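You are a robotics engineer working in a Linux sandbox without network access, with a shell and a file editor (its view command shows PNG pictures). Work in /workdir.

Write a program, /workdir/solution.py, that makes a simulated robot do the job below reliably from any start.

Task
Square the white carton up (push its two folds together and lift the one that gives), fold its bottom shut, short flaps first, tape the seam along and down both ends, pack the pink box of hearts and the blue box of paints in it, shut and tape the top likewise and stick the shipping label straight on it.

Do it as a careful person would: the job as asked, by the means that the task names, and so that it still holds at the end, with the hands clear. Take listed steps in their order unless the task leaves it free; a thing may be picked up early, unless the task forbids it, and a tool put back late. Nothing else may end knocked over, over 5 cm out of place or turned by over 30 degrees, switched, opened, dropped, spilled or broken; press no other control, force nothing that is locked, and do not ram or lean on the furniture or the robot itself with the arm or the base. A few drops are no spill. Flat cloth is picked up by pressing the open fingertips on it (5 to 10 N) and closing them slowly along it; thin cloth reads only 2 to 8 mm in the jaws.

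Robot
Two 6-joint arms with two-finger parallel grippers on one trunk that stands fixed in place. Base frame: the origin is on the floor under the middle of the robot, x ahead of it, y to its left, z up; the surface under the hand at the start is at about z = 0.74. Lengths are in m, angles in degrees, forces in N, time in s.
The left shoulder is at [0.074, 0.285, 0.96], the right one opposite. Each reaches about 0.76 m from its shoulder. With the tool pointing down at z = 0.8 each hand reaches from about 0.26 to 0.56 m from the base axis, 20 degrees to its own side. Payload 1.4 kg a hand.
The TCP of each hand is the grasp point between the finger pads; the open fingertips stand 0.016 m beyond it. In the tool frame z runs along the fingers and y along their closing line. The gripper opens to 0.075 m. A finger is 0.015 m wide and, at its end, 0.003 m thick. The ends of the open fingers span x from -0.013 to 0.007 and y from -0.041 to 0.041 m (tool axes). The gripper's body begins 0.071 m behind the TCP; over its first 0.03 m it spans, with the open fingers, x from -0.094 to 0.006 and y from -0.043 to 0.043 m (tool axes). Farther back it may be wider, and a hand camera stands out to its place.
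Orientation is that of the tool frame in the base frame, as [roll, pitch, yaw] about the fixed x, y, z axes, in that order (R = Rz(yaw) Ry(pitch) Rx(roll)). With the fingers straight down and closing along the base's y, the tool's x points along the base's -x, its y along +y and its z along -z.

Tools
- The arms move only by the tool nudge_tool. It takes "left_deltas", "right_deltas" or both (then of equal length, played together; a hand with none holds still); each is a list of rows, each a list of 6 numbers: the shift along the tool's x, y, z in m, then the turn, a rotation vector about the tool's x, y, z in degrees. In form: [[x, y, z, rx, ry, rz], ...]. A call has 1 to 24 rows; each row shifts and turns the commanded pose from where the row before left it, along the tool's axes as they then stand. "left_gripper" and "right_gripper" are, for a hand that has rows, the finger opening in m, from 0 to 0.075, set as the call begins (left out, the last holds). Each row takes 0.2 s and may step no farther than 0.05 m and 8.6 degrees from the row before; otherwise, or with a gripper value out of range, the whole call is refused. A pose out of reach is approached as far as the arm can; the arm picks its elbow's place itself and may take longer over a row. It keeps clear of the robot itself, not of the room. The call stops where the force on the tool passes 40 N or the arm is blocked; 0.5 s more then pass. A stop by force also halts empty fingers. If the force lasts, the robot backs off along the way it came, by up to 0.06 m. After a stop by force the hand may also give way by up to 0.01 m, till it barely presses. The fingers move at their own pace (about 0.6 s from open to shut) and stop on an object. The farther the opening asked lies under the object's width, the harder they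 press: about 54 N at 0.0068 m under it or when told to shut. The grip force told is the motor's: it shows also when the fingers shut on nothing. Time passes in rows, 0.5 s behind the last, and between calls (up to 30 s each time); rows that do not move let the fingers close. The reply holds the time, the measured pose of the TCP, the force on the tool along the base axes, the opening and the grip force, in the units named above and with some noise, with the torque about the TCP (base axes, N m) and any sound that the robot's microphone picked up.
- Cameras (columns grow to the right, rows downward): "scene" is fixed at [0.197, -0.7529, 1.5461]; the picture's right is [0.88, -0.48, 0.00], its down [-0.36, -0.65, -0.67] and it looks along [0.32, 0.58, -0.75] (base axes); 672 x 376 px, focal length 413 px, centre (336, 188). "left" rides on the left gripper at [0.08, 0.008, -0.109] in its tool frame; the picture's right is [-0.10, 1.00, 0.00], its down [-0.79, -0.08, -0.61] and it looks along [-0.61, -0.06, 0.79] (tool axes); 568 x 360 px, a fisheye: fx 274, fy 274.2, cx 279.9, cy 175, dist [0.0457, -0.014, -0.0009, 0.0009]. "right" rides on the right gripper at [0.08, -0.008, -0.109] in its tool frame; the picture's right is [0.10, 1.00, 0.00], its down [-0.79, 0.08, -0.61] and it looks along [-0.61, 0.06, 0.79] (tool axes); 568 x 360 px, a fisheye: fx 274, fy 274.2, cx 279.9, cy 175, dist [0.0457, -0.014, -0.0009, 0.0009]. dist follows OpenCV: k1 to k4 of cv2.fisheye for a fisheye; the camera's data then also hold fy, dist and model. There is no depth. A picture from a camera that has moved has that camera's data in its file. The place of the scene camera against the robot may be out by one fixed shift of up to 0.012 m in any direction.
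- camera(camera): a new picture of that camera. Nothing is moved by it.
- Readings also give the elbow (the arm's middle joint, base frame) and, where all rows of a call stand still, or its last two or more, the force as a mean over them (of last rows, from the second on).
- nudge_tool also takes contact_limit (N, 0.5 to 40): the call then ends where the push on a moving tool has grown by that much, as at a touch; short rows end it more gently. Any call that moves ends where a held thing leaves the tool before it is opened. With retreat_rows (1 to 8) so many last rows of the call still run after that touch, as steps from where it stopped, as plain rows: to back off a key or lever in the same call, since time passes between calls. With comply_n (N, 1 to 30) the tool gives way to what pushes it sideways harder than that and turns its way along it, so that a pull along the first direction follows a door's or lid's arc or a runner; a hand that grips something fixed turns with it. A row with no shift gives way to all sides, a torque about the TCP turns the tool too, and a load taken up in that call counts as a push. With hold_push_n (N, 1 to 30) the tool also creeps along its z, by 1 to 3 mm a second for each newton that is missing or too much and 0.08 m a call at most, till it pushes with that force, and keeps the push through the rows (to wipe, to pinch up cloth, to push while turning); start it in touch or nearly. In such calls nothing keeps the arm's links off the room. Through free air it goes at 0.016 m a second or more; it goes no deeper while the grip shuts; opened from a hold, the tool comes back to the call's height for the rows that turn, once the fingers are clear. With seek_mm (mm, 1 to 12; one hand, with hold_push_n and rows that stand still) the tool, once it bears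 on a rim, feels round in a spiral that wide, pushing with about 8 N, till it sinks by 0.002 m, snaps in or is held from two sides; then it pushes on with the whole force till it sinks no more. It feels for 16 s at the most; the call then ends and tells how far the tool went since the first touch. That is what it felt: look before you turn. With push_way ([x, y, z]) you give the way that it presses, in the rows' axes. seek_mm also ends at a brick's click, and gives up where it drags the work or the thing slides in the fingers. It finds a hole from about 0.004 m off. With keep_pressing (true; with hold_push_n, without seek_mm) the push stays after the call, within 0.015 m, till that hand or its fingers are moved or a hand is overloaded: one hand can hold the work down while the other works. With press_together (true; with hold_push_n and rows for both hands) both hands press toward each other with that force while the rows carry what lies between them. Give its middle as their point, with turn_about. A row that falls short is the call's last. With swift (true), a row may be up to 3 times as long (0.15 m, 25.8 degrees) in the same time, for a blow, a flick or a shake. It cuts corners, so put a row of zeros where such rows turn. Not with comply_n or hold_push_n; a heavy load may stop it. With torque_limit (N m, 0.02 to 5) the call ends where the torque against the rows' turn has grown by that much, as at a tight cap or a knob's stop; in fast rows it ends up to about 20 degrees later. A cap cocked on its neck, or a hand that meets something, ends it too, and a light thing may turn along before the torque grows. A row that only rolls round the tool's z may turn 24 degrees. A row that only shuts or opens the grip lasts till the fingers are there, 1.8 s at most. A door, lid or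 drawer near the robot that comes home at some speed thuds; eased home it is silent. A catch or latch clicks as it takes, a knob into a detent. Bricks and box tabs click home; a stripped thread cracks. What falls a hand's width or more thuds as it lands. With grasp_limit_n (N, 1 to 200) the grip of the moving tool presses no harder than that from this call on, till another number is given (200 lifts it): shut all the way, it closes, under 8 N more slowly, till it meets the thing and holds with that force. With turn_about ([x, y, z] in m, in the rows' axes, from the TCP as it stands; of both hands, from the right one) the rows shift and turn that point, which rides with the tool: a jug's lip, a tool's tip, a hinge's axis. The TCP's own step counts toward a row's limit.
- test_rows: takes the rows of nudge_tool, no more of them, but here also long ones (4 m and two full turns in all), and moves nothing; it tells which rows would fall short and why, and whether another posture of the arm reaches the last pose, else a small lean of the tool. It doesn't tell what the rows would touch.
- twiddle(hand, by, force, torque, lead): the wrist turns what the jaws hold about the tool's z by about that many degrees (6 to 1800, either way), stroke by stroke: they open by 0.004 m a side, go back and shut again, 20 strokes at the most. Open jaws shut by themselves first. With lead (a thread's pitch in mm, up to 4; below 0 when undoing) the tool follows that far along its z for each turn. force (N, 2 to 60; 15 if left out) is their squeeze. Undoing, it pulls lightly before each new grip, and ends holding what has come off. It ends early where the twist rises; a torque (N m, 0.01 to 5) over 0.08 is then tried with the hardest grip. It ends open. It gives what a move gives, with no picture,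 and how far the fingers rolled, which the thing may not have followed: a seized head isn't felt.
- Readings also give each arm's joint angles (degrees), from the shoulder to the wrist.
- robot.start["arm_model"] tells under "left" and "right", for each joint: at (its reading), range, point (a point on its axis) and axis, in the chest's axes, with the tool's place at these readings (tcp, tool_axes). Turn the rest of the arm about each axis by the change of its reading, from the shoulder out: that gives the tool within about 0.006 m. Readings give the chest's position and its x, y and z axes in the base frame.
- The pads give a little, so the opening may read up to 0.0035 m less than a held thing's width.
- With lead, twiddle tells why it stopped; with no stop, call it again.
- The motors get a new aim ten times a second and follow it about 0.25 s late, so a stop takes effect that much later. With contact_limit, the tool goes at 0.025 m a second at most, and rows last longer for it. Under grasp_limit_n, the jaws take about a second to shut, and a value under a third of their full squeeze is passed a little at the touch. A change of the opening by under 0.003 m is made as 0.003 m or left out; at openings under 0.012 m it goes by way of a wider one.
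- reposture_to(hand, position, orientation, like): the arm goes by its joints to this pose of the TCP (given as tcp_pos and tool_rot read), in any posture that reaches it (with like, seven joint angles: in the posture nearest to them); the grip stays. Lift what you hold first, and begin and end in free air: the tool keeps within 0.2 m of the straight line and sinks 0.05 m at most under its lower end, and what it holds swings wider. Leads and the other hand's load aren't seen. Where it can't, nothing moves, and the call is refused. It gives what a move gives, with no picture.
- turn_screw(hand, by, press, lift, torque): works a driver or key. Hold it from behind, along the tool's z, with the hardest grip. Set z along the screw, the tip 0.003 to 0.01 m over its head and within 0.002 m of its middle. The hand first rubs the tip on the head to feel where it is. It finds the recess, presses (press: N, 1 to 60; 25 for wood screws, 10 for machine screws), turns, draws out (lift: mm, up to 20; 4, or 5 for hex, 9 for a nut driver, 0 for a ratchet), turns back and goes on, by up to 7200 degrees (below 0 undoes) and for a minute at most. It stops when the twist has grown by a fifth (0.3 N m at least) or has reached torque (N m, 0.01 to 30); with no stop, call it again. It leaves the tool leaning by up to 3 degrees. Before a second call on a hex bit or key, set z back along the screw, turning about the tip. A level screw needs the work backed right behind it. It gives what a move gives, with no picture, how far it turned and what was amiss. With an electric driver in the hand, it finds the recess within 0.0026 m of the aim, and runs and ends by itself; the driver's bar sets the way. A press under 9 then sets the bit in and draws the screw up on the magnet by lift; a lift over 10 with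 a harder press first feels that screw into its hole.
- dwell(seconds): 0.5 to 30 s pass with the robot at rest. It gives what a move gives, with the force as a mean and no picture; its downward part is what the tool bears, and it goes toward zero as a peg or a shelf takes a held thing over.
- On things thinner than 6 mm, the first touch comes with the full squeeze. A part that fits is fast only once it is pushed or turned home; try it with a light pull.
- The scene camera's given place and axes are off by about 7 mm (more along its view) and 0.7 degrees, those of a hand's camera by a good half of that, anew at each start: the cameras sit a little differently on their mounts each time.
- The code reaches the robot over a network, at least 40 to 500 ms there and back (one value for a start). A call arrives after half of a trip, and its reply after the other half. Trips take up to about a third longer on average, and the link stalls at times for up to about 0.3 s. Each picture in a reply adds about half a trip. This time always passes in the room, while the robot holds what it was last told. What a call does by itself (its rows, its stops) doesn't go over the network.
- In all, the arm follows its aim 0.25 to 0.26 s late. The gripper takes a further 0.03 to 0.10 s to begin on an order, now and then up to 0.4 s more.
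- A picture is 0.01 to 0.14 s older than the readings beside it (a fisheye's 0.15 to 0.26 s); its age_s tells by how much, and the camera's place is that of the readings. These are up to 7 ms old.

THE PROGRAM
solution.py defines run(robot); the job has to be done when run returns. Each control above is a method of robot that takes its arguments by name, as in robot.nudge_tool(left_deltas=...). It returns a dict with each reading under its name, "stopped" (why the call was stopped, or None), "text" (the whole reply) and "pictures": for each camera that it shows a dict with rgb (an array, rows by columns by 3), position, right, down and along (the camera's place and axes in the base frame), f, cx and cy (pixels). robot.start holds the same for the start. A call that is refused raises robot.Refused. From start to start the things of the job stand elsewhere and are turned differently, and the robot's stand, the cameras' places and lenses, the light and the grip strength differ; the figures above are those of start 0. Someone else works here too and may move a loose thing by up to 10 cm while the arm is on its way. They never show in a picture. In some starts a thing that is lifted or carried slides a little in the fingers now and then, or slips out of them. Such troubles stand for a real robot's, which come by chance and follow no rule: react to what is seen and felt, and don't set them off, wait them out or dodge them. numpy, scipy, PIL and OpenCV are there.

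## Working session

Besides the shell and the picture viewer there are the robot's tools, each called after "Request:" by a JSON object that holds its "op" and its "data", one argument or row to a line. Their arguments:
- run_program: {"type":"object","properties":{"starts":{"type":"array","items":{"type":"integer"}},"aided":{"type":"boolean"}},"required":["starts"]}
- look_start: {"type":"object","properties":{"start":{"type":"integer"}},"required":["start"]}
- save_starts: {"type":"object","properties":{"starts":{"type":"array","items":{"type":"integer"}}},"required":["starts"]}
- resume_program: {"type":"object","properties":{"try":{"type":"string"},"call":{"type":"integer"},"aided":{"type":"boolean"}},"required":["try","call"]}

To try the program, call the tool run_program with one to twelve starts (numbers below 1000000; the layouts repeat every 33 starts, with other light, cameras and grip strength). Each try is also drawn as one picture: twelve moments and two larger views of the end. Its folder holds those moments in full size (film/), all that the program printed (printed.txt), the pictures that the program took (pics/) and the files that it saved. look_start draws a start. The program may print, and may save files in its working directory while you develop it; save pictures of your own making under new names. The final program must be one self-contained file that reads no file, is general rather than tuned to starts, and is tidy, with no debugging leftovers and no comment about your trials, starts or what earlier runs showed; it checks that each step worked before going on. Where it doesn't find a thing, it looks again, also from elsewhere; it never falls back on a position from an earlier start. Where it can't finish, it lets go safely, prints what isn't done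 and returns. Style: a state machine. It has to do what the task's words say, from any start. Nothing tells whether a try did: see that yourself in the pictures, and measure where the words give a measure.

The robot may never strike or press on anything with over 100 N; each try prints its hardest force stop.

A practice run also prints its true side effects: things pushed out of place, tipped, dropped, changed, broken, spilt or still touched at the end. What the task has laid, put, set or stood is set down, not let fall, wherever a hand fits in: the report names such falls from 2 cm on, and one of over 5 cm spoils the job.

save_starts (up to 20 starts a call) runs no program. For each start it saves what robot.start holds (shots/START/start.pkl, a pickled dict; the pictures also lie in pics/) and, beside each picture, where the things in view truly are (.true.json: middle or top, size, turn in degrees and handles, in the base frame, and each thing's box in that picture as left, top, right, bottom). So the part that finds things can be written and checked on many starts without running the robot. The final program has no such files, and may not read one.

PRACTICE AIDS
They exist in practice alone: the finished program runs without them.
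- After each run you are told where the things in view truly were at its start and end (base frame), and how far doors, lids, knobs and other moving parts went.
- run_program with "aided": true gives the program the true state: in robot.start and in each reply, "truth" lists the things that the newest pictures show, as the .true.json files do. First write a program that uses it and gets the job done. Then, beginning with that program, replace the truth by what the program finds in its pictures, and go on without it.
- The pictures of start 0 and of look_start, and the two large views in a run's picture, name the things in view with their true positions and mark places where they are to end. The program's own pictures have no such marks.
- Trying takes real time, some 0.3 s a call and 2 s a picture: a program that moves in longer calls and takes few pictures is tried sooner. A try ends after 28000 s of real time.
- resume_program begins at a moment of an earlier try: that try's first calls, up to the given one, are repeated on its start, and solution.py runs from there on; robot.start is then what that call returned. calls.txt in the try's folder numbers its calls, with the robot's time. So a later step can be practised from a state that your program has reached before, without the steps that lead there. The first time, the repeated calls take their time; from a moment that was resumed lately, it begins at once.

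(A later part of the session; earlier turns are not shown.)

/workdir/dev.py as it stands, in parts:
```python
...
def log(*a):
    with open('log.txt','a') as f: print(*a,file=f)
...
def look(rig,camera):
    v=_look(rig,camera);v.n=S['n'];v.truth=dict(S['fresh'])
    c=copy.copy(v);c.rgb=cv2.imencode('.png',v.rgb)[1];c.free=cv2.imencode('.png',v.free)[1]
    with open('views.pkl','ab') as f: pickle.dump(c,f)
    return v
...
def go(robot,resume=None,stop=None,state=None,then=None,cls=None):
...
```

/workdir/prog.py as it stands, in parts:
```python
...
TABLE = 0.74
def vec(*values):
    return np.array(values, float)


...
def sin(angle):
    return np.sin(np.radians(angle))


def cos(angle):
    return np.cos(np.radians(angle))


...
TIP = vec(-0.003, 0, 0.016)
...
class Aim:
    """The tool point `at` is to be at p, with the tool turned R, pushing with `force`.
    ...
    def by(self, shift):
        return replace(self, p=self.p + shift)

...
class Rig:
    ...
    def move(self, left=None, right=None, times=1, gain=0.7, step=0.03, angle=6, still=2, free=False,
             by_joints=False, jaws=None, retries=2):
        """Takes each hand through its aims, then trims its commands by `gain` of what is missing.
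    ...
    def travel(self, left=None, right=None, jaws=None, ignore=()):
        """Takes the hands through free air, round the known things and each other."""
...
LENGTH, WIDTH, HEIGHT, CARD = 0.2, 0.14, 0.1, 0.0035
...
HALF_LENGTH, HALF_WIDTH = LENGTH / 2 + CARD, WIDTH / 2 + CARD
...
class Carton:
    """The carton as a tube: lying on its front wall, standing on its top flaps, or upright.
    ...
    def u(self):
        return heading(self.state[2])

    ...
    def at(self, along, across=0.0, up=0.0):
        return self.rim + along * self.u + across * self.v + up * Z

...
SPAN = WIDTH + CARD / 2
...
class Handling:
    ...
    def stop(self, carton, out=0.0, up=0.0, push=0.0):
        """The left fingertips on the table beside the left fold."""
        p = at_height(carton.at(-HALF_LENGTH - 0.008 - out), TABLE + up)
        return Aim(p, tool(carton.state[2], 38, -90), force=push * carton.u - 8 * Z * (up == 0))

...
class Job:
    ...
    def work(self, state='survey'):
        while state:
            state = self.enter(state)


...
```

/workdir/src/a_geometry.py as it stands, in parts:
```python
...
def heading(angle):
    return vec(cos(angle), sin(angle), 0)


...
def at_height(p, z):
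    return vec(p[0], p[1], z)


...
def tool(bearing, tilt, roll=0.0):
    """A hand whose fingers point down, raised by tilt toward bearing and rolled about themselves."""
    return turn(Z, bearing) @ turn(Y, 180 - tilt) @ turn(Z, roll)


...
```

Request:
{"op": "run_program", "data": {
  "starts": [0,14,23,27],
  "aided": true
}}

```text
start 0: the program ran to its end; ended at 194 s after 136 calls; force stops 0; side effects: none; picture: runs/060_start0/film.png
truly, at the start (base frame, m): white carton middle [0.342, -0.257, 0.742], turned -59.0 degrees; pink box of hearts middle [0.338, 0.001, 0.76], turned -50.0 degrees; white carton inside top [0.303, -0.28, 0.813], turned -59.0 degrees; blue box of paints middle [0.336, 0.182, 0.757], turned -81.0 degrees; shipping label middle [0.553, 0.025, 0.815], turned -111.0 degrees; white carton front bottom flap middle [0.268, -0.302, 0.742], turned to 0.0 degrees (shut 90.0, open 0.0); white carton left bottom flap middle [0.255, -0.274, 0.748], turned to 0.0 degrees (shut 90.0, open 0.0); white carton left wall middle [0.326, -0.231, 0.748], turned to 2.0 degrees (shut 90.0, open 0.0); white carton back bottom flap middle [0.34, -0.421, 0.751], turned to 0.0 degrees (shut 90.0, open 0.0); white carton back wall middle [0.414, -0.377, 0.751], turned to 178.0 degrees (shut 90.0, open 0.0); white carton left top flap middle [0.397, -0.189, 0.748], turned to 0.0 degrees (shut 90.0, open 0.0); white carton front top flap middle [0.416, -0.213, 0.742], turned to 0.0 degrees (shut 90.0, open 0.0); white carton back top flap middle [0.488, -0.332, 0.751], turned to 0.0 degrees (shut 90.0, open 0.0); red tape gun middle [0.397, -0.605, 0.769], turned 9.0 degrees; label feeder middle [0.583, 0.013, 0.777], turned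 -111.0 degrees; carton leaflet middle [0.742, -0.31, 0.873], turned -87.0 degrees
truly, at the end (base frame, m): white carton middle [0.348, 0.001, 0.742], turned -86.0 degrees; pink box of hearts middle [0.395, 0.326, 0.76], turned -179.0 degrees; white carton inside top [0.303, -0.002, 0.813], turned -86.0 degrees; blue box of paints middle [0.266, 0.325, 0.757], turned -126.0 degrees; shipping label middle [0.553, 0.025, 0.815], turned -111.0 degrees; white carton left wall middle [0.345, 0.035, 0.766], turned to 17.2 degrees (shut 90.0, open 0.0); white carton left bottom flap middle [0.263, 0.029, 0.766], turned to 0.0 degrees (shut 90.0, open 0.0); white carton left top flap middle [0.427, 0.041, 0.766], turned to 0.0 degrees (shut 90.0, open 0.0); white carton front bottom flap middle [0.262, -0.005, 0.742], turned to 0.2 degrees (shut 90.0, open 0.0); white carton front top flap middle [0.434, 0.008, 0.742], turned to 0.4 degrees (shut 90.0, open 0.0); white carton back bottom flap middle [0.272, -0.139, 0.787], turned to 0.0 degrees (shut 90.0, open 0.0); white carton back wall middle [0.358, -0.132, 0.787], turned to 162.8 degrees (shut 90.0, open 0.0); white carton right bottom flap middle [0.279, -0.172, 0.763], turned to 0.1 degrees (shut 90.0, open 0.0); white carton back top flap middle [0.444, -0.125, 0.787], turned to 0.0 degrees (shut 90.0, open 0.0); white carton right wall middle [0.361, -0.166, 0.763], turned to 17.2 degrees (shut 90.0, open 0.0); label feeder middle [0.583, 0.013, 0.777], turned -111.0 degrees
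truly, parts that move: white carton front bottom flap turns from 90 (shut) to 0 (open) degrees: 0 at the start, 0 to 0.2 on the way, 0.2 at the end; white carton left bottom flap turns from 90 (shut) to 0 (open) degrees: 0 at the start, 0 to 0 on the way, 0 at the end; white carton left wall turns from 90 (shut) to 0 (open) degrees: 2 at the start, 2 to 54.2 on the way, 17.2 at the end; white carton back bottom flap turns from 90 (shut) to 0 (open) degrees: 0 at the start, 0 to 0 on the way, 0 at the end; white carton back wall turns from 90 (shut) to 0 (open) degrees: 178 at the start, 125.8 to 178 on the way, 162.8 at the end; white carton left top flap turns from 90 (shut) to 0 (open) degrees: 0 at the start, 0 to 0 on the way, 0 at the end; white carton front top flap turns from 90 (shut) to 0 (open) degrees: 0 at the start, 0 to 0.4 on the way, 0.4 at the end; white carton back top flap turns from 90 (shut) to 0 (open) degrees: 0 at the start, 0 to 0 on the way, 0 at the end

start 14: the program ran to its end; ended at 108 s after 55 calls; force stops 0; side effects: pink box of hearts was let fall 5 cm into its place; picture: runs/060_start14/film.png
truly, at the start (base frame, m): white carton middle [0.435, -0.037, 0.742], turned -33.0 degrees; pink box of hearts middle [0.532, 0.217, 0.76], turned -95.0 degrees; white carton inside top [0.41, -0.074, 0.813], turned -33.0 degrees; blue box of paints middle [0.376, 0.25, 0.757], turned -27.0 degrees; shipping label middle [0.684, 0.168, 0.815], turned -67.0 degrees; white carton left bottom flap middle [0.365, -0.09, 0.748], turned to 0.0 degrees (shut 90.0, open 0.0); white carton front bottom flap middle [0.388, -0.109, 0.742], turned to 0.0 degrees (shut 90.0, open 0.0); white carton left wall middle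 [0.409, -0.02, 0.748], turned to 2.0 degrees (shut 90.0, open 0.0); white carton left top flap middle [0.454, 0.049, 0.748], turned to 0.0 degrees (shut 90.0, open 0.0); white carton front top flap middle [0.481, 0.036, 0.742], turned to 0.0 degrees (shut 90.0, open 0.0); white carton back bottom flap middle [0.505, -0.185, 0.751], turned to 0.0 degrees (shut 90.0, open 0.0); white carton back wall middle [0.552, -0.112, 0.751], turned to 178.0 degrees (shut 90.0, open 0.0); white carton back top flap middle [0.599, -0.04, 0.751], turned to 0.0 degrees (shut 90.0, open 0.0)
truly, at the end (base frame, m): white carton middle [0.435, -0.037, 0.742], turned -33.0 degrees; pink box of hearts middle [0.534, 0.22, 0.76], turned -94.0 degrees; white carton inside top [0.41, -0.074, 0.813], turned -33.0 degrees; blue box of paints middle [0.357, 0.34, 0.757], turned -162.0 degrees; shipping label middle [0.684, 0.168, 0.815], turned -67.0 degrees; label feeder middle [0.715, 0.181, 0.777], turned -67.0 degrees; white carton left top flap middle [0.454, 0.049, 0.748], turned to 0.0 degrees (shut 90.0, open 0.0); white carton front top flap middle [0.481, 0.036, 0.742], turned to 0.0 degrees (shut 90.0, open 0.0); white carton back top flap middle [0.599, -0.04, 0.751], turned to 0.0 degrees (shut 90.0, open 0.0); white carton left wall middle [0.409, -0.02, 0.748], turned to 2.0 degrees (shut 90.0, open 0.0); red tape gun middle [0.563, -0.381, 0.769], turned 20.0 degrees; white carton back bottom flap middle [0.505, -0.185, 0.751], turned to 0.0 degrees (shut 90.0, open 0.0); white carton right bottom flap middle [0.533, -0.198, 0.744], turned to -0.0 degrees (shut 90.0, open 0.0); white carton front bottom flap middle [0.388, -0.109, 0.742], turned to 0.0 degrees (shut 90.0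, open 0.0); white carton left bottom flap middle [0.365, -0.09, 0.748], turned to 0.0 degrees (shut 90.0, open 0.0); white carton back wall middle [0.552, -0.112, 0.751], turned to 178.0 degrees (shut 90.0, open 0.0)
truly, parts that move: white carton left bottom flap turns from 90 (shut) to 0 (open) degrees: 0 at the start, 0 to 0 on the way, 0 at the end; white carton front bottom flap turns from 90 (shut) to 0 (open) degrees: 0 at the start, 0 to 0 on the way, 0 at the end; white carton left wall turns from 90 (shut) to 0 (open) degrees: 2 at the start, 2 to 2 on the way, 2 at the end; white carton left top flap turns from 90 (shut) to 0 (open) degrees: 0 at the start, 0 to 0 on the way, 0 at the end; white carton front top flap turns from 90 (shut) to 0 (open) degrees: 0 at the start, 0 to 0 on the way, 0 at the end; white carton back bottom flap turns from 90 (shut) to 0 (open) degrees: 0 at the start, 0 to 0 on the way, 0 at the end; white carton back wall turns from 90 (shut) to 0 (open) degrees: 178 at the start, 178 to 178 on the way, 178 at the end; white carton back top flap turns from 90 (shut) to 0 (open) degrees: 0 at the start, 0 to 0 on the way, 0 at the end
~~~~~~^^^^^^^^^^^^^^^^^^^^^^^^^^^^
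  File "/workdir/prog.py", line 561, in travel
    self.move(**{name: vias + [goals[name]]}, jaws={name: jaws[name]} if name in (jaws or {}) else None,
    ~~~~~~~~~^^^^^^^^^^^^^^^^^^^^^^^^^^^^^^^^^^^^^^^^^^^^^^^^^^^^^^^^^^^^^^^^^^^^^^^^^^^^^^^^^^^^^^^^^^^
              **options)
              ^^^^^^^^^^
  File "/workdir/prog.py", line 466, in move
    return self.after_stop(stopped, retries, gain=gain, step=step, jaws=jaws)
           ~~~~~~~~~~~~~~~^^^^^^^^^^^^^^^^^^^^^^^^^^^^^^^^^^^^^^^^^^^^^^^^^^^
  File "/workdir/prog.py", line 484, in after_stop
    raise Slipped(f'the {arm.name} hand lost what it held')
prog.Slipped: the left hand lost what it held

start 23: the program ran to its end; ended at 171 s after 116 calls; force stops 1, the hardest at 40 N; side effects: none; picture: runs/060_start23/film.png
truly, at the start (base frame, m): white carton middle [0.438, -0.3, 0.742], turned -63.0 degrees; pink box of hearts middle [0.38, -0.03, 0.76], turned 106.0 degrees; white carton inside top [0.399, -0.321, 0.813], turned -63.0 degrees; blue box of paints middle [0.452, 0.182, 0.757], turned -158.0 degrees; shipping label middle [0.68, -0.022, 0.815], turned -62.0 degrees; white carton left bottom flap middle [0.351, -0.312, 0.748], turned to 0.0 degrees (shut 90.0, open 0.0); white carton left wall middle [0.424, -0.274, 0.748], turned to 2.0 degrees (shut 90.0, open 0.0); white carton front bottom flap middle [0.362, -0.34, 0.742], turned to 0.0 degrees (shut 90.0, open 0.0); white carton left top flap middle [0.498, -0.236, 0.748], turned to 0.0 degrees (shut 90.0, open 0.0); white carton front top flap middle [0.515, -0.261, 0.742], turned to 0.0 degrees (shut 90.0, open 0.0); white carton back bottom flap middle [0.426, -0.464, 0.751], turned to 0.0 degrees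 (shut 90.0, open 0.0); white carton back wall middle [0.503, -0.425, 0.751], turned to 178.0 degrees (shut 90.0, open 0.0); white carton back top flap middle [0.579, -0.385, 0.751], turned to 0.0 degrees (shut 90.0, open 0.0)
truly, at the end (base frame, m): white carton middle [0.422, -0.014, 0.742], turned -84.0 degrees; pink box of hearts middle [0.516, 0.293, 0.76], turned 90.0 degrees; white carton inside top [0.377, -0.019, 0.813], turned -84.0 degrees; blue box of paints middle [0.371, 0.291, 0.757], turned -90.0 degrees; shipping label middle [0.68, -0.022, 0.815], turned -62.0 degrees; white carton right wall middle [0.438, -0.184, 0.744], turned to 2.0 degrees (shut 90.0, open 0.0); white carton left wall middle [0.419, 0.015, 0.748], turned to 2.0 degrees (shut 90.0, open 0.0); white carton back wall middle [0.435, -0.154, 0.751], turned to 178.0 degrees (shut 90.0, open 0.0); white carton right top flap middle [0.52, -0.176, 0.744], turned to 0.0 degrees (shut 90.0, open 0.0); white carton right bottom flap middle [0.356, -0.192, 0.744], turned to 0.3 degrees (shut 90.0, open 0.0); white carton left top flap middle [0.501, 0.023, 0.748], turned to 0.0 degrees (shut 90.0, open 0.0); white carton left bottom flap middle [0.337, 0.008, 0.748], turned to -0.0 degrees (shut 90.0, open 0.0); white carton back top flap middle [0.521, -0.145, 0.751], turned to 0.0 degrees (shut 90.0, open 0.0); white carton back bottom flap middle [0.349, -0.162, 0.751], turned to 0.0 degrees (shut 90.0, open 0.0); white carton front bottom flap middle [0.336, -0.023, 0.742], turned to 0.2 degrees (shut 90.0, open 0.0); label feeder middle [0.709, -0.006, 0.777], turned -62.0 degrees
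truly, parts that move: white carton left bottom flap turns from 90 (shut) to 0 (open) degrees: 0 at the start, 0 to 0 on the way, -0 at the end; white carton left wall turns from 90 (shut) to 0 (open) degrees: 2 at the start, 2 to 2 on the way, 2 at the end; white carton front bottom flap turns from 90 (shut) to 0 (open) degrees: 0 at the start, 0 to 0.2 on the way, 0.2 at the end; white carton left top flap turns from 90 (shut) to 0 (open) degrees: 0 at the start, 0 to 0 on the way, 0 at the end; white carton front top flap turns from 90 (shut) to 0 (open) degrees: 0 at the start, 0 to 0.1 on the way, 0.1 at the end; white carton back bottom flap turns from 90 (shut) to 0 (open) degrees: 0 at the start, 0 to 0 on the way, 0 at the end; white carton back wall turns from 90 (shut) to 0 (open) degrees: 178 at the start, 178 to 178 on the way, 178 at the end; white carton back top flap turns from 90 (shut) to 0 (open) degrees: 0 at the start, 0 to 0 on the way, 0 at the end
, in open_sheet
    expected = self.handling.lift_fold()
  File "/workdir/prog.py", line 1489, in lift_fold
    rig.move(self.stop(flat, push=push - 2), fold(0, push), gain=0.4)
    ~~~~~~~~^^^^^^^^^^^^^^^^^^^^^^^^^^^^^^^^^^^^^^^^^^^^^^^^^^^^^^^^^
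  File "/workdir/prog.py", line 466, in move
    return self.after_stop(stopped, retries, gain=gain, step=step, jaws=jaws)
           ~~~~~~~~~~~~~~~^^^^^^^^^^^^^^^^^^^^^^^^^^^^^^^^^^^^^^^^^^^^^^^^^^^
  File "/workdir/prog.py", line 489, in after_stop
    raise Setback(reason)
prog.Setback: stopped in row 3 (left hand): the force on the tool passed its limit at 40 N (the readings are from after the stop); the commanded pose is now the measured one

start 27: the program ran to its end; ended at 260 s after 223 calls; force stops 0; side effects: none; picture: runs/060_start27/film.png
truly, at the start (base frame, m): white carton middle [0.36, -0.219, 0.742], turned -16.0 degrees; pink box of hearts middle [0.299, 0.035, 0.76], turned 25.0 degrees; white carton inside top [0.348, -0.262, 0.813], turned -16.0 degrees; blue box of paints middle [0.331, 0.193, 0.757], turned 0.0 degrees; shipping label middle [0.583, 0.055, 0.815], turned -103.0 degrees; white carton left wall middle [0.331, -0.211, 0.748], turned to 2.0 degrees (shut 90.0, open 0.0); white carton left bottom flap middle [0.308, -0.29, 0.748], turned to 0.0 degrees (shut 90.0, open 0.0); white carton front bottom flap middle [0.336, -0.302, 0.742], turned to 0.0 degrees (shut 90.0, open 0.0); white carton left top flap middle [0.354, -0.132, 0.748], turned to 0.0 degrees (shut 90.0, open 0.0); white carton front top flap middle [0.384, -0.136, 0.742], turned to 0.0 degrees (shut 90.0, open 0.0); white carton back wall middle [0.495, -0.258, 0.751], turned to 178.0 degrees (shut 90.0, open 0.0); white carton back bottom flap middle [0.471, -0.341, 0.751], turned to 0.0 degrees (shut 90.0, open 0.0); white carton back top flap middle [0.518, -0.175, 0.751], turned to 0.0 degrees (shut 90.0, open 0.0); red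 tape gun middle [0.407, -0.492, 0.769], turned -13.0 degrees; label feeder middle [0.615, 0.048, 0.777], turned -103.0 degrees; carton leaflet middle [0.748, -0.257, 0.873], turned -91.0 degrees
truly, at the end (base frame, m): white carton middle [0.368, -0.002, 0.742], turned -83.0 degrees; pink box of hearts middle [0.411, 0.329, 0.76], turned 55.0 degrees; white carton inside top [0.324, -0.008, 0.813], turned -83.0 degrees; blue box of paints middle [0.27, 0.325, 0.757], turned -126.0 degrees; shipping label middle [0.583, 0.055, 0.815], turned -103.0 degrees; white carton left wall middle [0.364, 0.027, 0.748], turned to 2.0 degrees (shut 90.0, open 0.0); white carton right wall middle [0.388, -0.172, 0.744], turned to 2.0 degrees (shut 90.0, open 0.0); white carton left bottom flap middle [0.283, 0.018, 0.748], turned to 0.0 degrees (shut 90.0, open 0.0); white carton left top flap middle [0.446, 0.037, 0.748], turned to 0.1 degrees (shut 90.0, open 0.0); white carton right top flap middle [0.469, -0.162, 0.744], turned to 0.0 degrees (shut 90.0, open 0.0); white carton back wall middle [0.384, -0.141, 0.751], turned to 178.0 degrees (shut 90.0, open 0.0); white carton right bottom flap middle [0.306, -0.181, 0.744], turned to 0.1 degrees (shut 90.0, open 0.0); white carton front bottom flap middle [0.282, -0.012, 0.742], turned to 0.2 degrees (shut 90.0, open 0.0); white carton back top flap middle [0.47, -0.131, 0.751], turned to 0.0 degrees (shut 90.0, open 0.0); white carton back bottom flap middle [0.298, -0.151, 0.75], turned to 0.3 degrees (shut 90.0, open 0.0); red tape gun middle [0.407, -0.492, 0.769], turned -13.0 degrees
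truly, parts that move: white carton left wall turns from 90 (shut) to 0 (open) degrees: 2 at the start, 2 to 2 on the way, 2 at the end; white carton left bottom flap turns from 90 (shut) to 0 (open) degrees: 0 at the start, 0 to 0 on the way, 0 at the end; white carton front bottom flap turns from 90 (shut) to 0 (open) degrees: 0 at the start, 0 to 0.2 on the way, 0.2 at the end; white carton left top flap turns from 90 (shut) to 0 (open) degrees: 0 at the start, 0 to 0.4 on the way, 0.1 at the end; white carton front top flap turns from 90 (shut) to 0 (open) degrees: 0 at the start, 0 to 0.1 on the way, 0.1 at the end; white carton back wall turns from 90 (shut) to 0 (open) degrees: 178 at the start, 178 to 178 on the way, 178 at the end; white carton back bottom flap turns from 90 (shut) to 0 (open) degrees: 0 at the start, 0 to 0.6 on the way, 0.3 at the end; white carton back top flap turns from 90 (shut) to 0 (open) degrees: 0 at the start, 0 to 0 on the way, 0 at the end
 recent call last):
  File "/workdir/dev.py", line 88, in go
    try: job.work(state or 'survey');save(job,None)
         ~~~~~~~~^^^^^^^^^^^^^^^^^^^
  File "/workdir/prog.py", line 1544, in work
    state = self.enter(state)
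  File "/workdir/dev.py", line 85, in enter
    try: return _enter(self,st)
                ~~~~~~^^^^^^^^^
  File "/workdir/prog.py", line 1540, in enter
    return getattr(self, state)()
           ~~~~~~~~~~~~~~~~~~~~^^
  File "/workdir/prog.py", line 1535, in open_sheet
    expected = self.handling.lift_fold()
  File "/workdir/prog.py", line 1485, in lift_fold
    raise Setback('the flat carton does not keep still')
prog.Setback: the flat carton does not keep still
```

```bash
cd /workdir; ./lg 36 60 060_start14 | grep -v "^ \|Trace"; echo; ./lg 80 140 060_start0; echo; ./lg 108 140 060_start23 | grep -v "^ \|Trace"; echo;  grep -n "==" runs/060_start27/log.txt | tr '\n' ' '; ./lg 190 230 060_start27 | grep -v "^ \|Trace"
```

```text
#36 68s shift/pick:1334 l e[0 2 0] 0d F[0 0 0] g48 BW=178 |435 -37 742 y-33 t0
#37 70s shift/pick:1341 l e[0 0 0] 0d F[0 0 0] g48 BW=178 |435 -37 742 y-33 t0
#39 79s clear_work_place/shift:1346 l e[-1 -1 -1] 1d F[0 0 1] g48 BW=178 |435 -37 742 y-33 t0
#40 81s clear_work_place/shift:1347 l e[-5 0 -2] 1d F[0 0 0] g48 BW=178 |435 -37 742 y-33 t0
#41 82s clear_work_place/shift:1348 l e[2 0 1] 0d F[0 0 -1] g48 BW=178 |435 -37 742 y-33 t0
#42 84s clear_work_place/shift:1350 l e[3 0 1] 1d F[0 0 0] g75 BW=178 |435 -37 742 y-33 t0
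#43 86s clear_work_place/shift:1351 l e[-2 -1 0] 0d F[0 0 -1] g75 BW=178 |435 -37 742 y-33 t0
== #45 86s clear_work_place
#46 88s clear_work_place:1522 r e[-1 -1 0] 0d F[0 0 0] g75 BW=178 |435 -37 742 y-33 t0
#47 95s shift/pick:1325 l e[-1 -4 1] 1d F[0 0 0] g75 BW=178 |435 -37 742 y-33 t0
#50 98s shift/pick:1332 l e[1 -1 3] 0d F[0 0 -1] g75 BW=178 |435 -37 742 y-33 t0
#51 100s shift/pick:1333 l e[-1 0 -1] 0d F[0 0 0] g75 BW=178 |435 -37 742 y-33 t0
#52 101s shift/pick:1333 l e[-1 1 -1] 0d F[0 0 0] g75 BW=178 |435 -37 742 y-33 t0
#53 103s shift/pick:1334 l e[0 1 0] 0d F[0 0 0] g55 BW=178 |435 -37 742 y-33 t0
#54 105s shift/pick:1341 l e[-1 0 -4] 1d F[0 0 1] g56 BW=178 |435 -37 742 y-33 t0
#55 107s clear_work_place/shift:1346 l e[76 -118 0] 48d F[0 0 -2] g20 BW=178 |435 -37 742 y-33 t0 >> ['stopped in row 1 (left hand): the held thing left the tool; the commanded pose is now t
!! SETBACK  the left hand lost what it held line 484
prog.Slipped: the left hand lost what it held


== #81 127s place_sheet
#82 129s place_sheet/slide_sheet:1444 l e[-3 2 -3] 1d F[0 0 1] g0 r e[-2 -1 -2] 0d F[0 0 1] g0 BW=178 |344 -12 742 y-78 t0
#86 131s place_sheet/slide_sheet:1449 l e[0 2 -1] 0d F[0 0 0] g0 r e[-4 -1 -1] 1d F[0 0 0] g0 BW=178 |344 -12 742 y-78 t0
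#87 132s place_sheet/slide_sheet:1450 l e[-2 2 1] 1d F[0 -1 -7] g0 r e[-3 -1 2] 0d F[1 0 -8] g0 BW=178 |344 -12 742 y-78 t0
#88 135s place_sheet/slide_sheet:1451 l e[-12 -3 1] 3d F[2 0 -7] g0 r e[18 -5 3] 4d F[-1 2 -8] g0 BW=178 |345 -10 742 y-79 t0
#89 136s place_sheet/slide_sheet:1452 l e[2 0 3] 0d F[0 0 -1] g0 r e[1 1 2] 1d F[0 0 -1] g0 BW=178 |349 -8 742 y-83 t0
== #92 136s place_sheet
#93 139s place_sheet/slide_sheet:1444 l e[-1 3 -3] 0d F[0 0 1] g0 r e[-1 -1 0] 0d F[0 0 0] g0 BW=178 |349 -8 742 y-83 t0
#97 141s place_sheet/slide_sheet:1449 l e[-1 2 -2] 0d F[0 0 0] g0 r e[-5 -2 -1] 1d F[0 0 0] g0 BW=178 |349 -8 742 y-83 t0
#98 142s place_sheet/slide_sheet:1450 l e[-2 4 1] 1d F[0 -1 -8] g0 r e[-4 -2 2] 1d F[1 0 -9] g0 BW=178 |349 -8 742 y-83 t0
#99 144s place_sheet/slide_sheet:1451 l e[-9 2 1] 2d F[1 0 -7] g0 r e[9 -4 3] 2d F[0 1 -9] g0 BW=178 |349 -8 742 y-83 t0
#100 146s place_sheet/slide_sheet:1452 l e[0 -1 3] 0d F[0 0 -1] g0 r e[3 1 0] 1d F[0 0 0] g0 BW=178 |350 -7 742 y-83 t0
== #103 146s place_sheet
#104 148s place_sheet/slide_sheet:1444 l e[-1 1 -1] 1d F[0 0 0] g0 r e[-1 0 -3] 0d F[0 0 2] g0 BW=178 |350 -7 742 y-83 t0
#108 150s place_sheet/slide_sheet:1449 l e[0 2 0] 0d F[0 0 0] g0 r e[-5 -1 -4] 1d F[0 0 2] g0 BW=178 |350 -7 742 y-83 t0
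#109 151s place_sheet/slide_sheet:1450 l e[-2 3 1] 1d F[0 -1 -8] g0 r e[-4 -2 2] 1d F[1 0 -7] g0 BW=178 |350 -7 742 y-83 t0
#110 153s place_sheet/slide_sheet:1451 l e[-7 0 1] 2d F[1 0 -7] g0 r e[8 -3 3] 1d F[0 1 -8] g0 BW=178 |350 -7 742 y-83 t0
#111 155s place_sheet/slide_sheet:1452 l e[1 -1 2] 0d F[0 0 0] g0 r e[3 1 3] 1d F[0 0 -2] g0 BW=178 |351 -6 742 y-84 t0
== #114 155s place_sheet
== #114 155s open_sheet
#115 161s open_sheet/lift_fold:1481 l e[-5 2 -4] 1d F[0 0 0] g0 BW=178 |351 -6 742 y-84 t0
#117 170s open_sheet/lift_fold:1481 r e[-4 -1 -3] 1d F[0 0 2] g60 BW=178 |351 -6 742 y-84 t0
#121 172s open_sheet/lift_fold:1486 l e[-1 1 -1] 0d F[0 -1 0] g0 r e[-4 -1 -3] 1d F[0 0 1] g60 BW=178 |351 -6 742 y-84 t0
#122 173s open_sheet/lift_fold:1487 l e[-1 8 0] 2d F[0 -4 -11] g0 r e[0 -4 6] 1d F[1 2 -6] g60 BW=178 |351 -6 742 y-84 t0
#123 175s open_sheet/lift_fold:1489 l e[-2 7 0] 1d F[1 -9 -12] g0 r e[1 -14 6] 1d F[1 7 -6] g60 BW=178 |351 -6 742 y-84 t0
#124 176s open_sheet/lift_fold:1489 l e[-1 -22 5] 5d F[1 -10 -4] g0 r e[1 -2 6] 3d F[0 17 -7] g60 BW=178 |350 -20 744 y-85 t1
#125 178s open_sheet/lift_fold:1491 l e[-3 -7 1] 2d F[1 -12 -6] g0 r e[5 13 0] 3d F[-1 16 -4] g60 BW=178 |349 -6 742 y-84 t0
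#126 179s open_sheet/lift_fold:1491 l e[-2 -2 1] 1d F[2 -13 -7] g0 r e[-2 17 -11] 1d F[-2 17 -1] g60 BW=178 |349 0 742 y-84 t0
#127 180s open_sheet/lift_fold:1491 l e[-2 -1 1] 1d F[2 -12 -8] g0 r e[-5 16 -15] 2d F[-2 17 -2] g60 BW=173 |348 0 742 y-85 t0
#128 182s open_sheet/lift_fold:1491 l e[-1 0 1] 1d F[2 -9 -8] g0 r e[-6 13 -16] 2d F[-2 13 -3] g60 BW=163 |348 1 742 y-85 t0
#129 184s open_sheet/lift_fold:1491 l e[0 1 0] 0d F[1 -4 -8] g0 r e[-4 9 -15] 2d F[-1 9 -4] g60 BW=150 |348 2 742 y-85 t0
#130 185s open_sheet/lift_fold:1491 l e[1 1 0] 0d F[1 -1 -9] g0 r e[-1 0 -16] 3d F[-1 6 -3] g60 BW=138 |348 2 742 y-85 t0
#131 187s open_sheet/lift_fold:1491 l e[1 1 0] 0d F[0 0 -10] g0 r e[0 -11 -15] 4d F[-1 7 -3] g60 BW=126 |349 2 742 y-85 t0
#132 189s open_sheet/lift_fold:1492 r e[-1 -2 -1] 1d F[0 0 0] g60 BW=163 |348 1 742 y-86 t0
#135 194s measure/look_again:1218 r e[-1 0 -1] 0d F[0 0 0] g60 BW=163 |348 1 742 y-86 t0
== #136 194s square_up

#109 165s open_sheet/lift_fold:1481 r e[-3 0 -2] 1d F[0 0 1] g60 BW=178 |422 -10 742 y-86 t0
#113 167s open_sheet/lift_fold:1486 l e[-2 2 -3] 1d F[0 -1 0] g0 r e[-2 -1 -2] 1d F[0 0 1] g60 BW=178 |422 -10 742 y-86 t0
#114 168s open_sheet/lift_fold:1487 l e[-4 7 -1] 1d F[1 -3 -10] g0 r e[2 -4 6] 1d F[1 1 -4] g60 BW=178 |422 -10 742 y-86 t0
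#115 170s open_sheet/lift_fold:1489 l e[-4 6 -1] 2d F[2 -7 -11] g0 r e[2 -15 6] 1d F[1 6 -4] g60 BW=178 |422 -10 742 y-86 t0
#116 171s open_sheet/lift_fold:1489 l e[0 -2 0] 1d F[0 1 1] g0 r e[2 -6 6] 1d F[0 -1 3] g60 BW=178 |422 -14 742 y-84 t0 >> ['stopped in row 3 (left hand): the force on the tool passed its li
!! SETBACK  stopped in row 3 (left hand): the force on the tool passed its limit at 40 N (the readings are from after the stop); the commanded pose is now the measured one line 489
prog.Setback: stopped in row 3 (left hand): the force on the tool passed its limit at 40 N (the readings are from after the stop); the commanded pose is now the measured one


1:== #0 0s survey 30:== #28 32s clear_work_place 47:== #45 72s clear_work_place 64:== #61 95s clear_work_place 65:== #61 95s place_sheet 77:== #72 110s place_sheet 89:== #83 121s place_sheet 101:== #94 130s place_sheet 113:== #105 140s place_sheet 125:== #116 149s place_sheet 137:== #127 158s place_sheet 149:== #138 168s place_sheet 161:== #149 177s place_sheet 173:== #160 187s place_sheet 185:== #171 197s place_sheet 197:== #182 206s place_sheet 209:== #193 216s place_sheet 221:== #204 225s place_sheet 222:== #204 225s open_sheet #190 216s place_sheet/slide_sheet:1452 l e[-2 0 -2] 0d F[0 0 1] g0 r e[8 2 3] 1d F[0 0 -2] g0 BW=178 |368 -3 742 y-83 t0
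== #193 216s place_sheet
#194 218s place_sheet/slide_sheet:1444 l e[-2 1 1] 0d F[0 0 -1] g0 r e[1 2 0] 0d F[0 0 0] g0 BW=178 |368 -3 742 y-83 t0
#198 220s place_sheet/slide_sheet:1449 l e[-1 2 1] 0d F[0 0 -1] g0 r e[-11 -2 -3] 2d F[1 0 2] g0 BW=178 |368 -3 742 y-83 t0
#199 221s place_sheet/slide_sheet:1450 l e[-2 2 1] 1d F[0 0 -8] g0 r e[-7 -1 1] 2d F[1 0 -7] g0 BW=178 |368 -3 742 y-83 t0
#200 223s place_sheet/slide_sheet:1451 l e[-4 0 1] 1d F[1 0 -7] g0 r e[8 -4 2] 2d F[0 1 -8] g0 BW=178 |368 -3 742 y-83 t0
#201 225s place_sheet/slide_sheet:1452 l e[-3 0 -1] 1d F[0 0 0] g0 r e[5 1 2] 1d F[-1 0 -1] g0 BW=178 |368 -2 742 y-83 t0
== #204 225s place_sheet
== #204 225s open_sheet
#205 230s open_sheet/lift_fold:1481 l e[2 0 -6] 2d F[0 3 5] g0 BW=178 |368 -2 742 y-83 t0
#207 240s open_sheet/lift_fold:1481 r e[-7 -4 -5] 2d F[0 1 0] g60 BW=178 |368 -2 742 y-83 t0
#211 244s find/look_again:1218 l e[-3 2 -2] 1d F[0 0 0] g0 BW=178 |368 -2 742 y-83 t0
#213 248s open_sheet/lift_fold:1481 l e[-1 1 -2] 0d F[0 0 0] g0 r e[4 -2 1] 1d F[0 0 -1] g60 BW=178 |368 -2 742 y-83 t0
#217 254s find/look_again:1218 l e[-9 -3 1] 1d F[2 0 -1] g0 BW=178 |368 -2 742 y-83 t0
#219 258s open_sheet/lift_fold:1481 l e[-2 -1 -1] 0d F[0 2 2] g0 BW=178
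#220 260s open_sheet/lift_fold:1481 r e[2 -2 1] 1d F[0 1 -2] g60 BW=178
!! SETBACK  the flat carton does not keep still line 1485
prog.Setback: the flat carton does not keep still
```

```bash
cd /workdir
cat > x1.py <<'E'
from dev import *
def vopen(job,P=8,tau=30,g=0.05,last=137):
    rig,H,sc=job.rig,job.handling,job.scene
    place=sc.places['sheet'];flat=Carton('lying', np.r_[place - (SPAN / 2) * heading(place[2]), 2, np.zeros(4)]);u=flat.u
    R=tool(place[2]+180,tau,90);side=np.sign(u@R[:,1])
    def corner(th,push=0,out=0,seat=0):
        rad=cos(th)*u+sin(th)*Z;tan=cos(th)*Z-sin(th)*u
        a=g*(cos(tau)+sin(tau)/np.tan(np.radians(max(th,90-tau))))
        seated=TIP+vec(0,side*(a*cos(tau)-g/2),-a*sin(tau));onpad=TIP+vec(0,side*g/2,-0.004)
        crease=at_height(flat.at(HALF_LENGTH-CARD/2),TABLE+0.002)
        return Aim(crease+(SPAN+0.002+out)*rad,R,onpad+seat*(seated-onpad),-push*rad+0.6*tan*(push>0),rad if push else None)
    rig.travel(H.stop(flat,0.008,0.04),corner(2,out=0.012).by(0.04*Z),jaws={'left':0,'right':g})
    rig.move(H.stop(flat,0.004,0.012),corner(2,out=0.012).by(0.012*Z))
    rig.move(H.stop(flat,up=0.002),corner(2,out=0.008))
    rig.move(H.stop(flat,push=0),corner(2,out=0.004),gain=0.3)
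    for p in (3,P): rig.move(H.stop(flat,push=p),corner(2,p),gain=0.3)
    for th,p,seat in ((6,P,0),(11,P,0),(18,P,0),(28,6,0),(40,5,0.5),(55,5,1),(70,5,1),(85,5,1)):
        rig.move(H.stop(flat,push=p*cos(th)),corner(th,p,seat=seat),gain=0.4,step=0.012)
    rig.move(left=[H.stop(flat,0.01,0.01),H.stop(flat,0.1,0.05)],free=True)
    for th in (100,115,127,last): rig.move(right=corner(th,5,seat=1),gain=0.4,step=0.012)
    rig.move(right=[corner(120,seat=1),corner(100,seat=1,out=0.003),corner(85,seat=1,out=0.01),corner(80,seat=1,out=0.07)],free=True,step=0.02)
    rig.look('scene')
E
cat > solution.py <<'E'
import sys; sys.path.insert(0,'/workdir')
from x1 import *
def run(robot): go(robot,resume=('060_start0',114),stop='open_sheet',then=vopen)
E
```

```text
(no output)
```

Request:
{"op": "resume_program", "data": {
  "try": "060_start0",
  "call": 114,
  "aided": true
}}

```text
start 0: the program ran to its end; ended at 192 s after 22 calls; force stops 0; side effects: none; picture: runs/061_start0/film.png
truly, at the start (base frame, m): white carton middle [0.342, -0.257, 0.742], turned -59.0 degrees; pink box of hearts middle [0.338, 0.001, 0.76], turned -50.0 degrees; white carton inside top [0.303, -0.28, 0.813], turned -59.0 degrees; blue box of paints middle [0.336, 0.182, 0.757], turned -81.0 degrees; shipping label middle [0.553, 0.025, 0.815], turned -111.0 degrees; white carton front bottom flap middle [0.268, -0.302, 0.742], turned to 0.0 degrees (shut 90.0, open 0.0); white carton left bottom flap middle [0.255, -0.274, 0.748], turned to 0.0 degrees (shut 90.0, open 0.0); white carton left wall middle [0.326, -0.231, 0.748], turned to 2.0 degrees (shut 90.0, open 0.0); white carton back bottom flap middle [0.34, -0.421, 0.751], turned to 0.0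 degrees (shut 90.0, open 0.0); white carton back wall middle [0.414, -0.377, 0.751], turned to 178.0 degrees (shut 90.0, open 0.0); white carton left top flap middle [0.397, -0.189, 0.748], turned to 0.0 degrees (shut 90.0, open 0.0); white carton front top flap middle [0.416, -0.213, 0.742], turned to 0.0 degrees (shut 90.0, open 0.0); white carton back top flap middle [0.488, -0.332, 0.751], turned to 0.0 degrees (shut 90.0, open 0.0); red tape gun middle [0.397, -0.605, 0.769], turned 9.0 degrees; label feeder middle [0.583, 0.013, 0.777], turned -111.0 degrees; carton leaflet middle [0.742, -0.31, 0.873], turned -87.0 degrees
truly, at the end (base frame, m): white carton middle [0.348, 0.083, 0.742], turned -85.0 degrees; pink box of hearts middle [0.395, 0.326, 0.76], turned -179.0 degrees; white carton inside top [0.303, 0.079, 0.813], turned -85.0 degrees; blue box of paints middle [0.266, 0.325, 0.757], turned -126.0 degrees; shipping label middle [0.553, 0.025, 0.815], turned -111.0 degrees; white carton left wall middle [0.345, 0.118, 0.77], turned to 20.3 degrees (shut 90.0, open 0.0); white carton left bottom flap middle [0.263, 0.111, 0.77], turned to 0.0 degrees (shut 90.0, open 0.0); white carton left top flap middle [0.427, 0.125, 0.77], turned to 0.0 degrees (shut 90.0, open 0.0); white carton front bottom flap middle [0.262, 0.076, 0.742], turned to 0.3 degrees (shut 90.0, open 0.0); white carton front top flap middle [0.434, 0.09, 0.742], turned to 0.1 degrees (shut 90.0, open 0.0); white carton back wall middle [0.359, -0.048, 0.794], turned to 159.7 degrees (shut 90.0, open 0.0); white carton right wall middle [0.361, -0.083, 0.766], turned to 20.3 degrees (shut 90.0, open 0.0); white carton back bottom flap middle [0.272, -0.055, 0.794], turned to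 0.0 degrees (shut 90.0, open 0.0); white carton back top flap middle [0.445, -0.041, 0.794], turned to 0.0 degrees (shut 90.0, open 0.0); white carton right bottom flap middle [0.279, -0.089, 0.766], turned to 0.1 degrees (shut 90.0, open 0.0); white carton right top flap middle [0.444, -0.076, 0.766], turned to -0.0 degrees (shut 90.0, open 0.0)
truly, parts that move: white carton front bottom flap turns from 90 (shut) to 0 (open) degrees: 0 at the start, 0 to 0.3 on the way, 0.3 at the end; white carton left bottom flap turns from 90 (shut) to 0 (open) degrees: 0 at the start, 0 to 0 on the way, 0 at the end; white carton left wall turns from 90 (shut) to 0 (open) degrees: 2 at the start, 2 to 76.2 on the way, 20.3 at the end; white carton back bottom flap turns from 90 (shut) to 0 (open) degrees: 0 at the start, 0 to 0 on the way, 0 at the end; white carton back wall turns from 90 (shut) to 0 (open) degrees: 178 at the start, 103.8 to 178 on the way, 159.7 at the end; white carton left top flap turns from 90 (shut) to 0 (open) degrees: 0 at the start, 0 to 0 on the way, 0 at the end; white carton front top flap turns from 90 (shut) to 0 (open) degrees: 0 at the start, 0 to 0.1 on the way, 0.1 at the end; white carton back top flap turns from 90 (shut) to 0 (open) degrees: 0 at the start, 0 to 0 on the way, 0 at the end
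```

```bash
cd /workdir; ./lg
```

```text
== #114 0s open_sheet
#115 160s  l e[-4 2 -3] 1d F[0 0 1] g0 BW=178 |351 -6 742 y-84 t0
#116 163s  r e[1 -1 0] 0d F[0 0 0] g50 BW=178 |351 -6 742 y-84 t0
#117 164s  l e[0 2 -1] 0d F[0 -2 -1] g0 r e[-4 1 -2] 1d F[0 0 2] g50 BW=178 |351 -6 742 y-84 t0
#118 165s  l e[1 0 1] 0d F[0 -1 -1] g0 r e[-1 0 0] 0d F[0 0 1] g50 BW=178 |351 -6 742 y-84 t0
#119 166s  l e[2 2 0] 1d F[0 -2 -9] g0 r e[0 0 -1] 0d F[0 0 1] g50 BW=178 |351 -6 742 y-84 t0
#120 168s  l e[1 1 0] 0d F[0 -5 -10] g0 r e[-3 7 2] 2d F[0 0 2] g50 BW=178 |351 -6 742 y-84 t0
#121 169s  l e[0 2 0] 0d F[1 -11 -10] g0 r e[-6 17 2] 2d F[0 6 0] g51 BW=178 |351 4 742 y-85 t0
#122 170s  l e[0 2 0] 0d F[1 -11 -10] g0 r e[2 18 -4] 1d F[-1 8 0] g51 BW=178 |352 4 743 y-84 t0
#123 171s  l e[0 1 0] 0d F[1 -11 -10] g0 r e[2 17 -5] 1d F[-1 8 -1] g51 BW=178 |353 4 746 y-84 t2
#124 172s  l e[0 1 0] 0d F[1 -11 -10] g0 r e[2 14 -9] 1d F[-1 8 -1] g51 BW=178 |353 4 749 y-84 t4
#125 174s  l e[1 1 0] 0d F[0 -9 -11] g0 r e[2 7 -11] 2d F[-1 8 -3] g51 BW=178 |353 5 756 y-84 t8
#126 175s  l e[1 1 0] 0d F[0 -8 -11] g0 r e[3 -11 -4] 3d F[-1 8 -3] g51 BW=178 |352 6 762 y-84 t11
#127 177s  l e[1 1 0] 0d F[0 -7 -11] g0 r e[0 -12 10] 2d F[0 6 0] g50 BW=135 |351 4 743 y-85 t1
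#128 179s  l e[2 1 0] 0d F[0 -7 -12] g0 r e[0 -11 13] 1d F[-1 6 -5] g50 BW=119 |351 3 742 y-85 t0
#129 181s  l e[2 1 0] 0d F[0 -6 -12] g0 r e[0 -7 18] 1d F[0 6 -7] g50 BW=104 |351 3 743 y-85 t1
#130 183s  l e[0 2 -2] 0d F[0 -1 -1] g0 BW=154 |348 81 742 y-85 t0
#131 184s  r e[-5 1 5] 2d F[0 0 0] g50 BW=154 |348 81 742 y-85 t0
#132 186s  r e[-7 -5 -3] 3d F[0 0 1] g50 BW=154 |348 81 742 y-85 t0
#133 187s  r e[-7 -14 -11] 2d F[0 0 0] g50 BW=154 |348 81 742 y-85 t0
#134 189s  r e[-2 -23 -18] 2d F[0 0 0] g50 BW=160 |348 83 742 y-85 t0
#135 192s  r e[0 0 -1] 0d F[0 0 1] g50 BW=160 |348 83 742 y-85 t0
```

```bash
cd /workdir; cat > x1.py <<'E'
from dev import *
def variants(job):
    rig,H,sc=job.rig,job.handling,job.scene
    place=sc.places['sheet'];flat=Carton('lying', np.r_[place - (SPAN / 2) * heading(place[2]), 2, np.zeros(4)]);u=flat.u
    def stop(out=0,up=0,push=0): return Aim(at_height(flat.at(-HALF_LENGTH-0.004-out),TABLE+0.002+up),tool(place[2],50,-90),force=push*u-4*Z*(up==0))
    rig.travel(left=stop(0.01,0.04),jaws={'left':0});rig.move(left=stop(0.008,0.008));rig.move(left=stop(),gain=0.3)
    for name,tau,roll,g,at in (('edge20',20,0,0.06,vec(-0.015,0,0.012)),('edge35',35,0,0.06,vec(-0.013,0,0.016)),('pad10',12,90,0.075,None),('shut0',0,90,0,TIP-0.006*Z),('shut edge',20,0,0,vec(-0.015,0,0.012))):
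        log('--',name);R=tool(place[2]+180,tau,roll);side=np.sign(u@R[:,1])
        if at is None: at=TIP+vec(0,side*g/2,-0.006)
        low=min((R@(vec(x,y,0.016)-at))[2] for x in(-0.013,0.007) for y in(-g/2-0.003,g/2+0.003))
        def c(lift=0,push=0,out=0): return Aim(at_height(flat.at(HALF_LENGTH+SPAN+out),TABLE+0.001-low+lift),R,at,-push*u,u if push else None)
        rig.travel(right=c(0.04,out=0.014),jaws={'right':g});rig.move(right=c(0.008,out=0.014));rig.move(right=c(out=0.008))
        rig.move(stop(push=3),c(push=3),gain=0.3)
        for p,l in ((7,0.003),(10,0.006),(13,0.008),(16,0.01),(16,0.02)): rig.move(stop(push=p),c(l,p),gain=0.4,angle=2)
        rig.move(stop(push=4),c(0.003,4),gain=0)
        rig.move(stop(),c(0.003,out=0.02),free=True);rig.move(right=c(0.05,out=0.02),free=True)
E
cat > solution.py <<'E'
import sys; sys.path.insert(0,'/workdir')
from x1 import *
def run(robot): go(robot,resume=('060_start0',114),stop='open_sheet',then=variants)
E
```

```text
(no output)
```

Request:
{"op": "resume_program", "data": {
  "try": "060_start0",
  "call": 114,
  "aided": true
}}

```text
start 0: the program ran to its end; ended at 252 s after 64 calls; force stops 0; side effects: none; picture: runs/062_start0/film.png
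truly, at the start (base frame, m): white carton middle [0.342, -0.257, 0.742], turned -59.0 degrees; pink box of hearts middle [0.338, 0.001, 0.76], turned -50.0 degrees; white carton inside top [0.303, -0.28, 0.813], turned -59.0 degrees; blue box of paints middle [0.336, 0.182, 0.757], turned -81.0 degrees; shipping label middle [0.553, 0.025, 0.815], turned -111.0 degrees; white carton front bottom flap middle [0.268, -0.302, 0.742], turned to 0.0 degrees (shut 90.0, open 0.0); white carton left bottom flap middle [0.255, -0.274, 0.748], turned to 0.0 degrees (shut 90.0, open 0.0); white carton left wall middle [0.326, -0.231, 0.748], turned to 2.0 degrees (shut 90.0, open 0.0); white carton back bottom flap middle [0.34, -0.421, 0.751], turned to 0.0 degrees (shut 90.0, open 0.0); white carton back wall middle [0.414, -0.377, 0.751], turned to 178.0 degrees (shut 90.0, open 0.0); white carton left top flap middle [0.397, -0.189, 0.748], turned to 0.0 degrees (shut 90.0, open 0.0); white carton front top flap middle [0.416, -0.213, 0.742], turned to 0.0 degrees (shut 90.0, open 0.0); white carton back top flap middle [0.488, -0.332, 0.751], turned to 0.0 degrees (shut 90.0, open 0.0); red tape gun middle [0.397, -0.605, 0.769], turned 9.0 degrees; label feeder middle [0.583, 0.013, 0.777], turned -111.0 degrees; carton leaflet middle [0.742, -0.31, 0.873], turned -87.0 degrees
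truly, at the end (base frame, m): white carton middle [0.344, -0.012, 0.742], turned -84.0 degrees; pink box of hearts middle [0.395, 0.326, 0.76], turned -179.0 degrees; white carton inside top [0.299, -0.017, 0.813], turned -84.0 degrees; blue box of paints middle [0.266, 0.325, 0.757], turned -126.0 degrees; shipping label middle [0.553, 0.025, 0.815], turned -111.0 degrees; white carton left wall middle [0.34, 0.018, 0.748], turned to 2.0 degrees (shut 90.0, open 0.0); white carton left top flap middle [0.422, 0.027, 0.748], turned to 0.0 degrees (shut 90.0, open 0.0); white carton right wall middle [0.362, -0.181, 0.744], turned to 2.0 degrees (shut 90.0, open 0.0); white carton left bottom flap middle [0.258, 0.009, 0.748], turned to 0.0 degrees (shut 90.0, open 0.0); white carton front top flap middle [0.429, -0.003, 0.742], turned to 0.2 degrees (shut 90.0, open 0.0); white carton right top flap middle [0.444, -0.172, 0.744], turned to 0.0 degrees (shut 90.0, open 0.0); white carton back wall middle [0.359, -0.151, 0.751], turned to 178.0 degrees (shut 90.0, open 0.0); white carton right bottom flap middle [0.28, -0.19, 0.744], turned to 0.1 degrees (shut 90.0, open 0.0); white carton front bottom flap middle [0.258, -0.022, 0.742], turned to 0.2 degrees (shut 90.0, open 0.0); white carton back top flap middle [0.445, -0.142, 0.751], turned to 0.0 degrees (shut 90.0, open 0.0); white carton back bottom flap middle [0.273, -0.161, 0.751], turned to 0.0 degrees (shut 90.0, open 0.0)
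truly, parts that move: white carton front bottom flap turns from 90 (shut) to 0 (open) degrees: 0 at the start, 0 to 0.2 on the way, 0.2 at the end; white carton left bottom flap turns from 90 (shut) to 0 (open) degrees: 0 at the start, 0 to 0 on the way, 0 at the end; white carton left wall turns from 90 (shut) to 0 (open) degrees: 2 at the start, 2 to 10.1 on the way, 2 at the end; white carton back bottom flap turns from 90 (shut) to 0 (open) degrees: 0 at the start, 0 to 0 on the way, 0 at the end; white carton back wall turns from 90 (shut) to 0 (open) degrees: 178 at the start, 169.9 to 178 on the way, 178 at the end; white carton left top flap turns from 90 (shut) to 0 (open) degrees: 0 at the start, 0 to 0 on the way, 0 at the end; white carton front top flap turns from 90 (shut) to 0 (open) degrees: 0 at the start, 0 to 0.2 on the way, 0.2 at the end; white carton back top flap turns from 90 (shut) to 0 (open) degrees: 0 at the start, 0 to 0 on the way, 0 at the end
```

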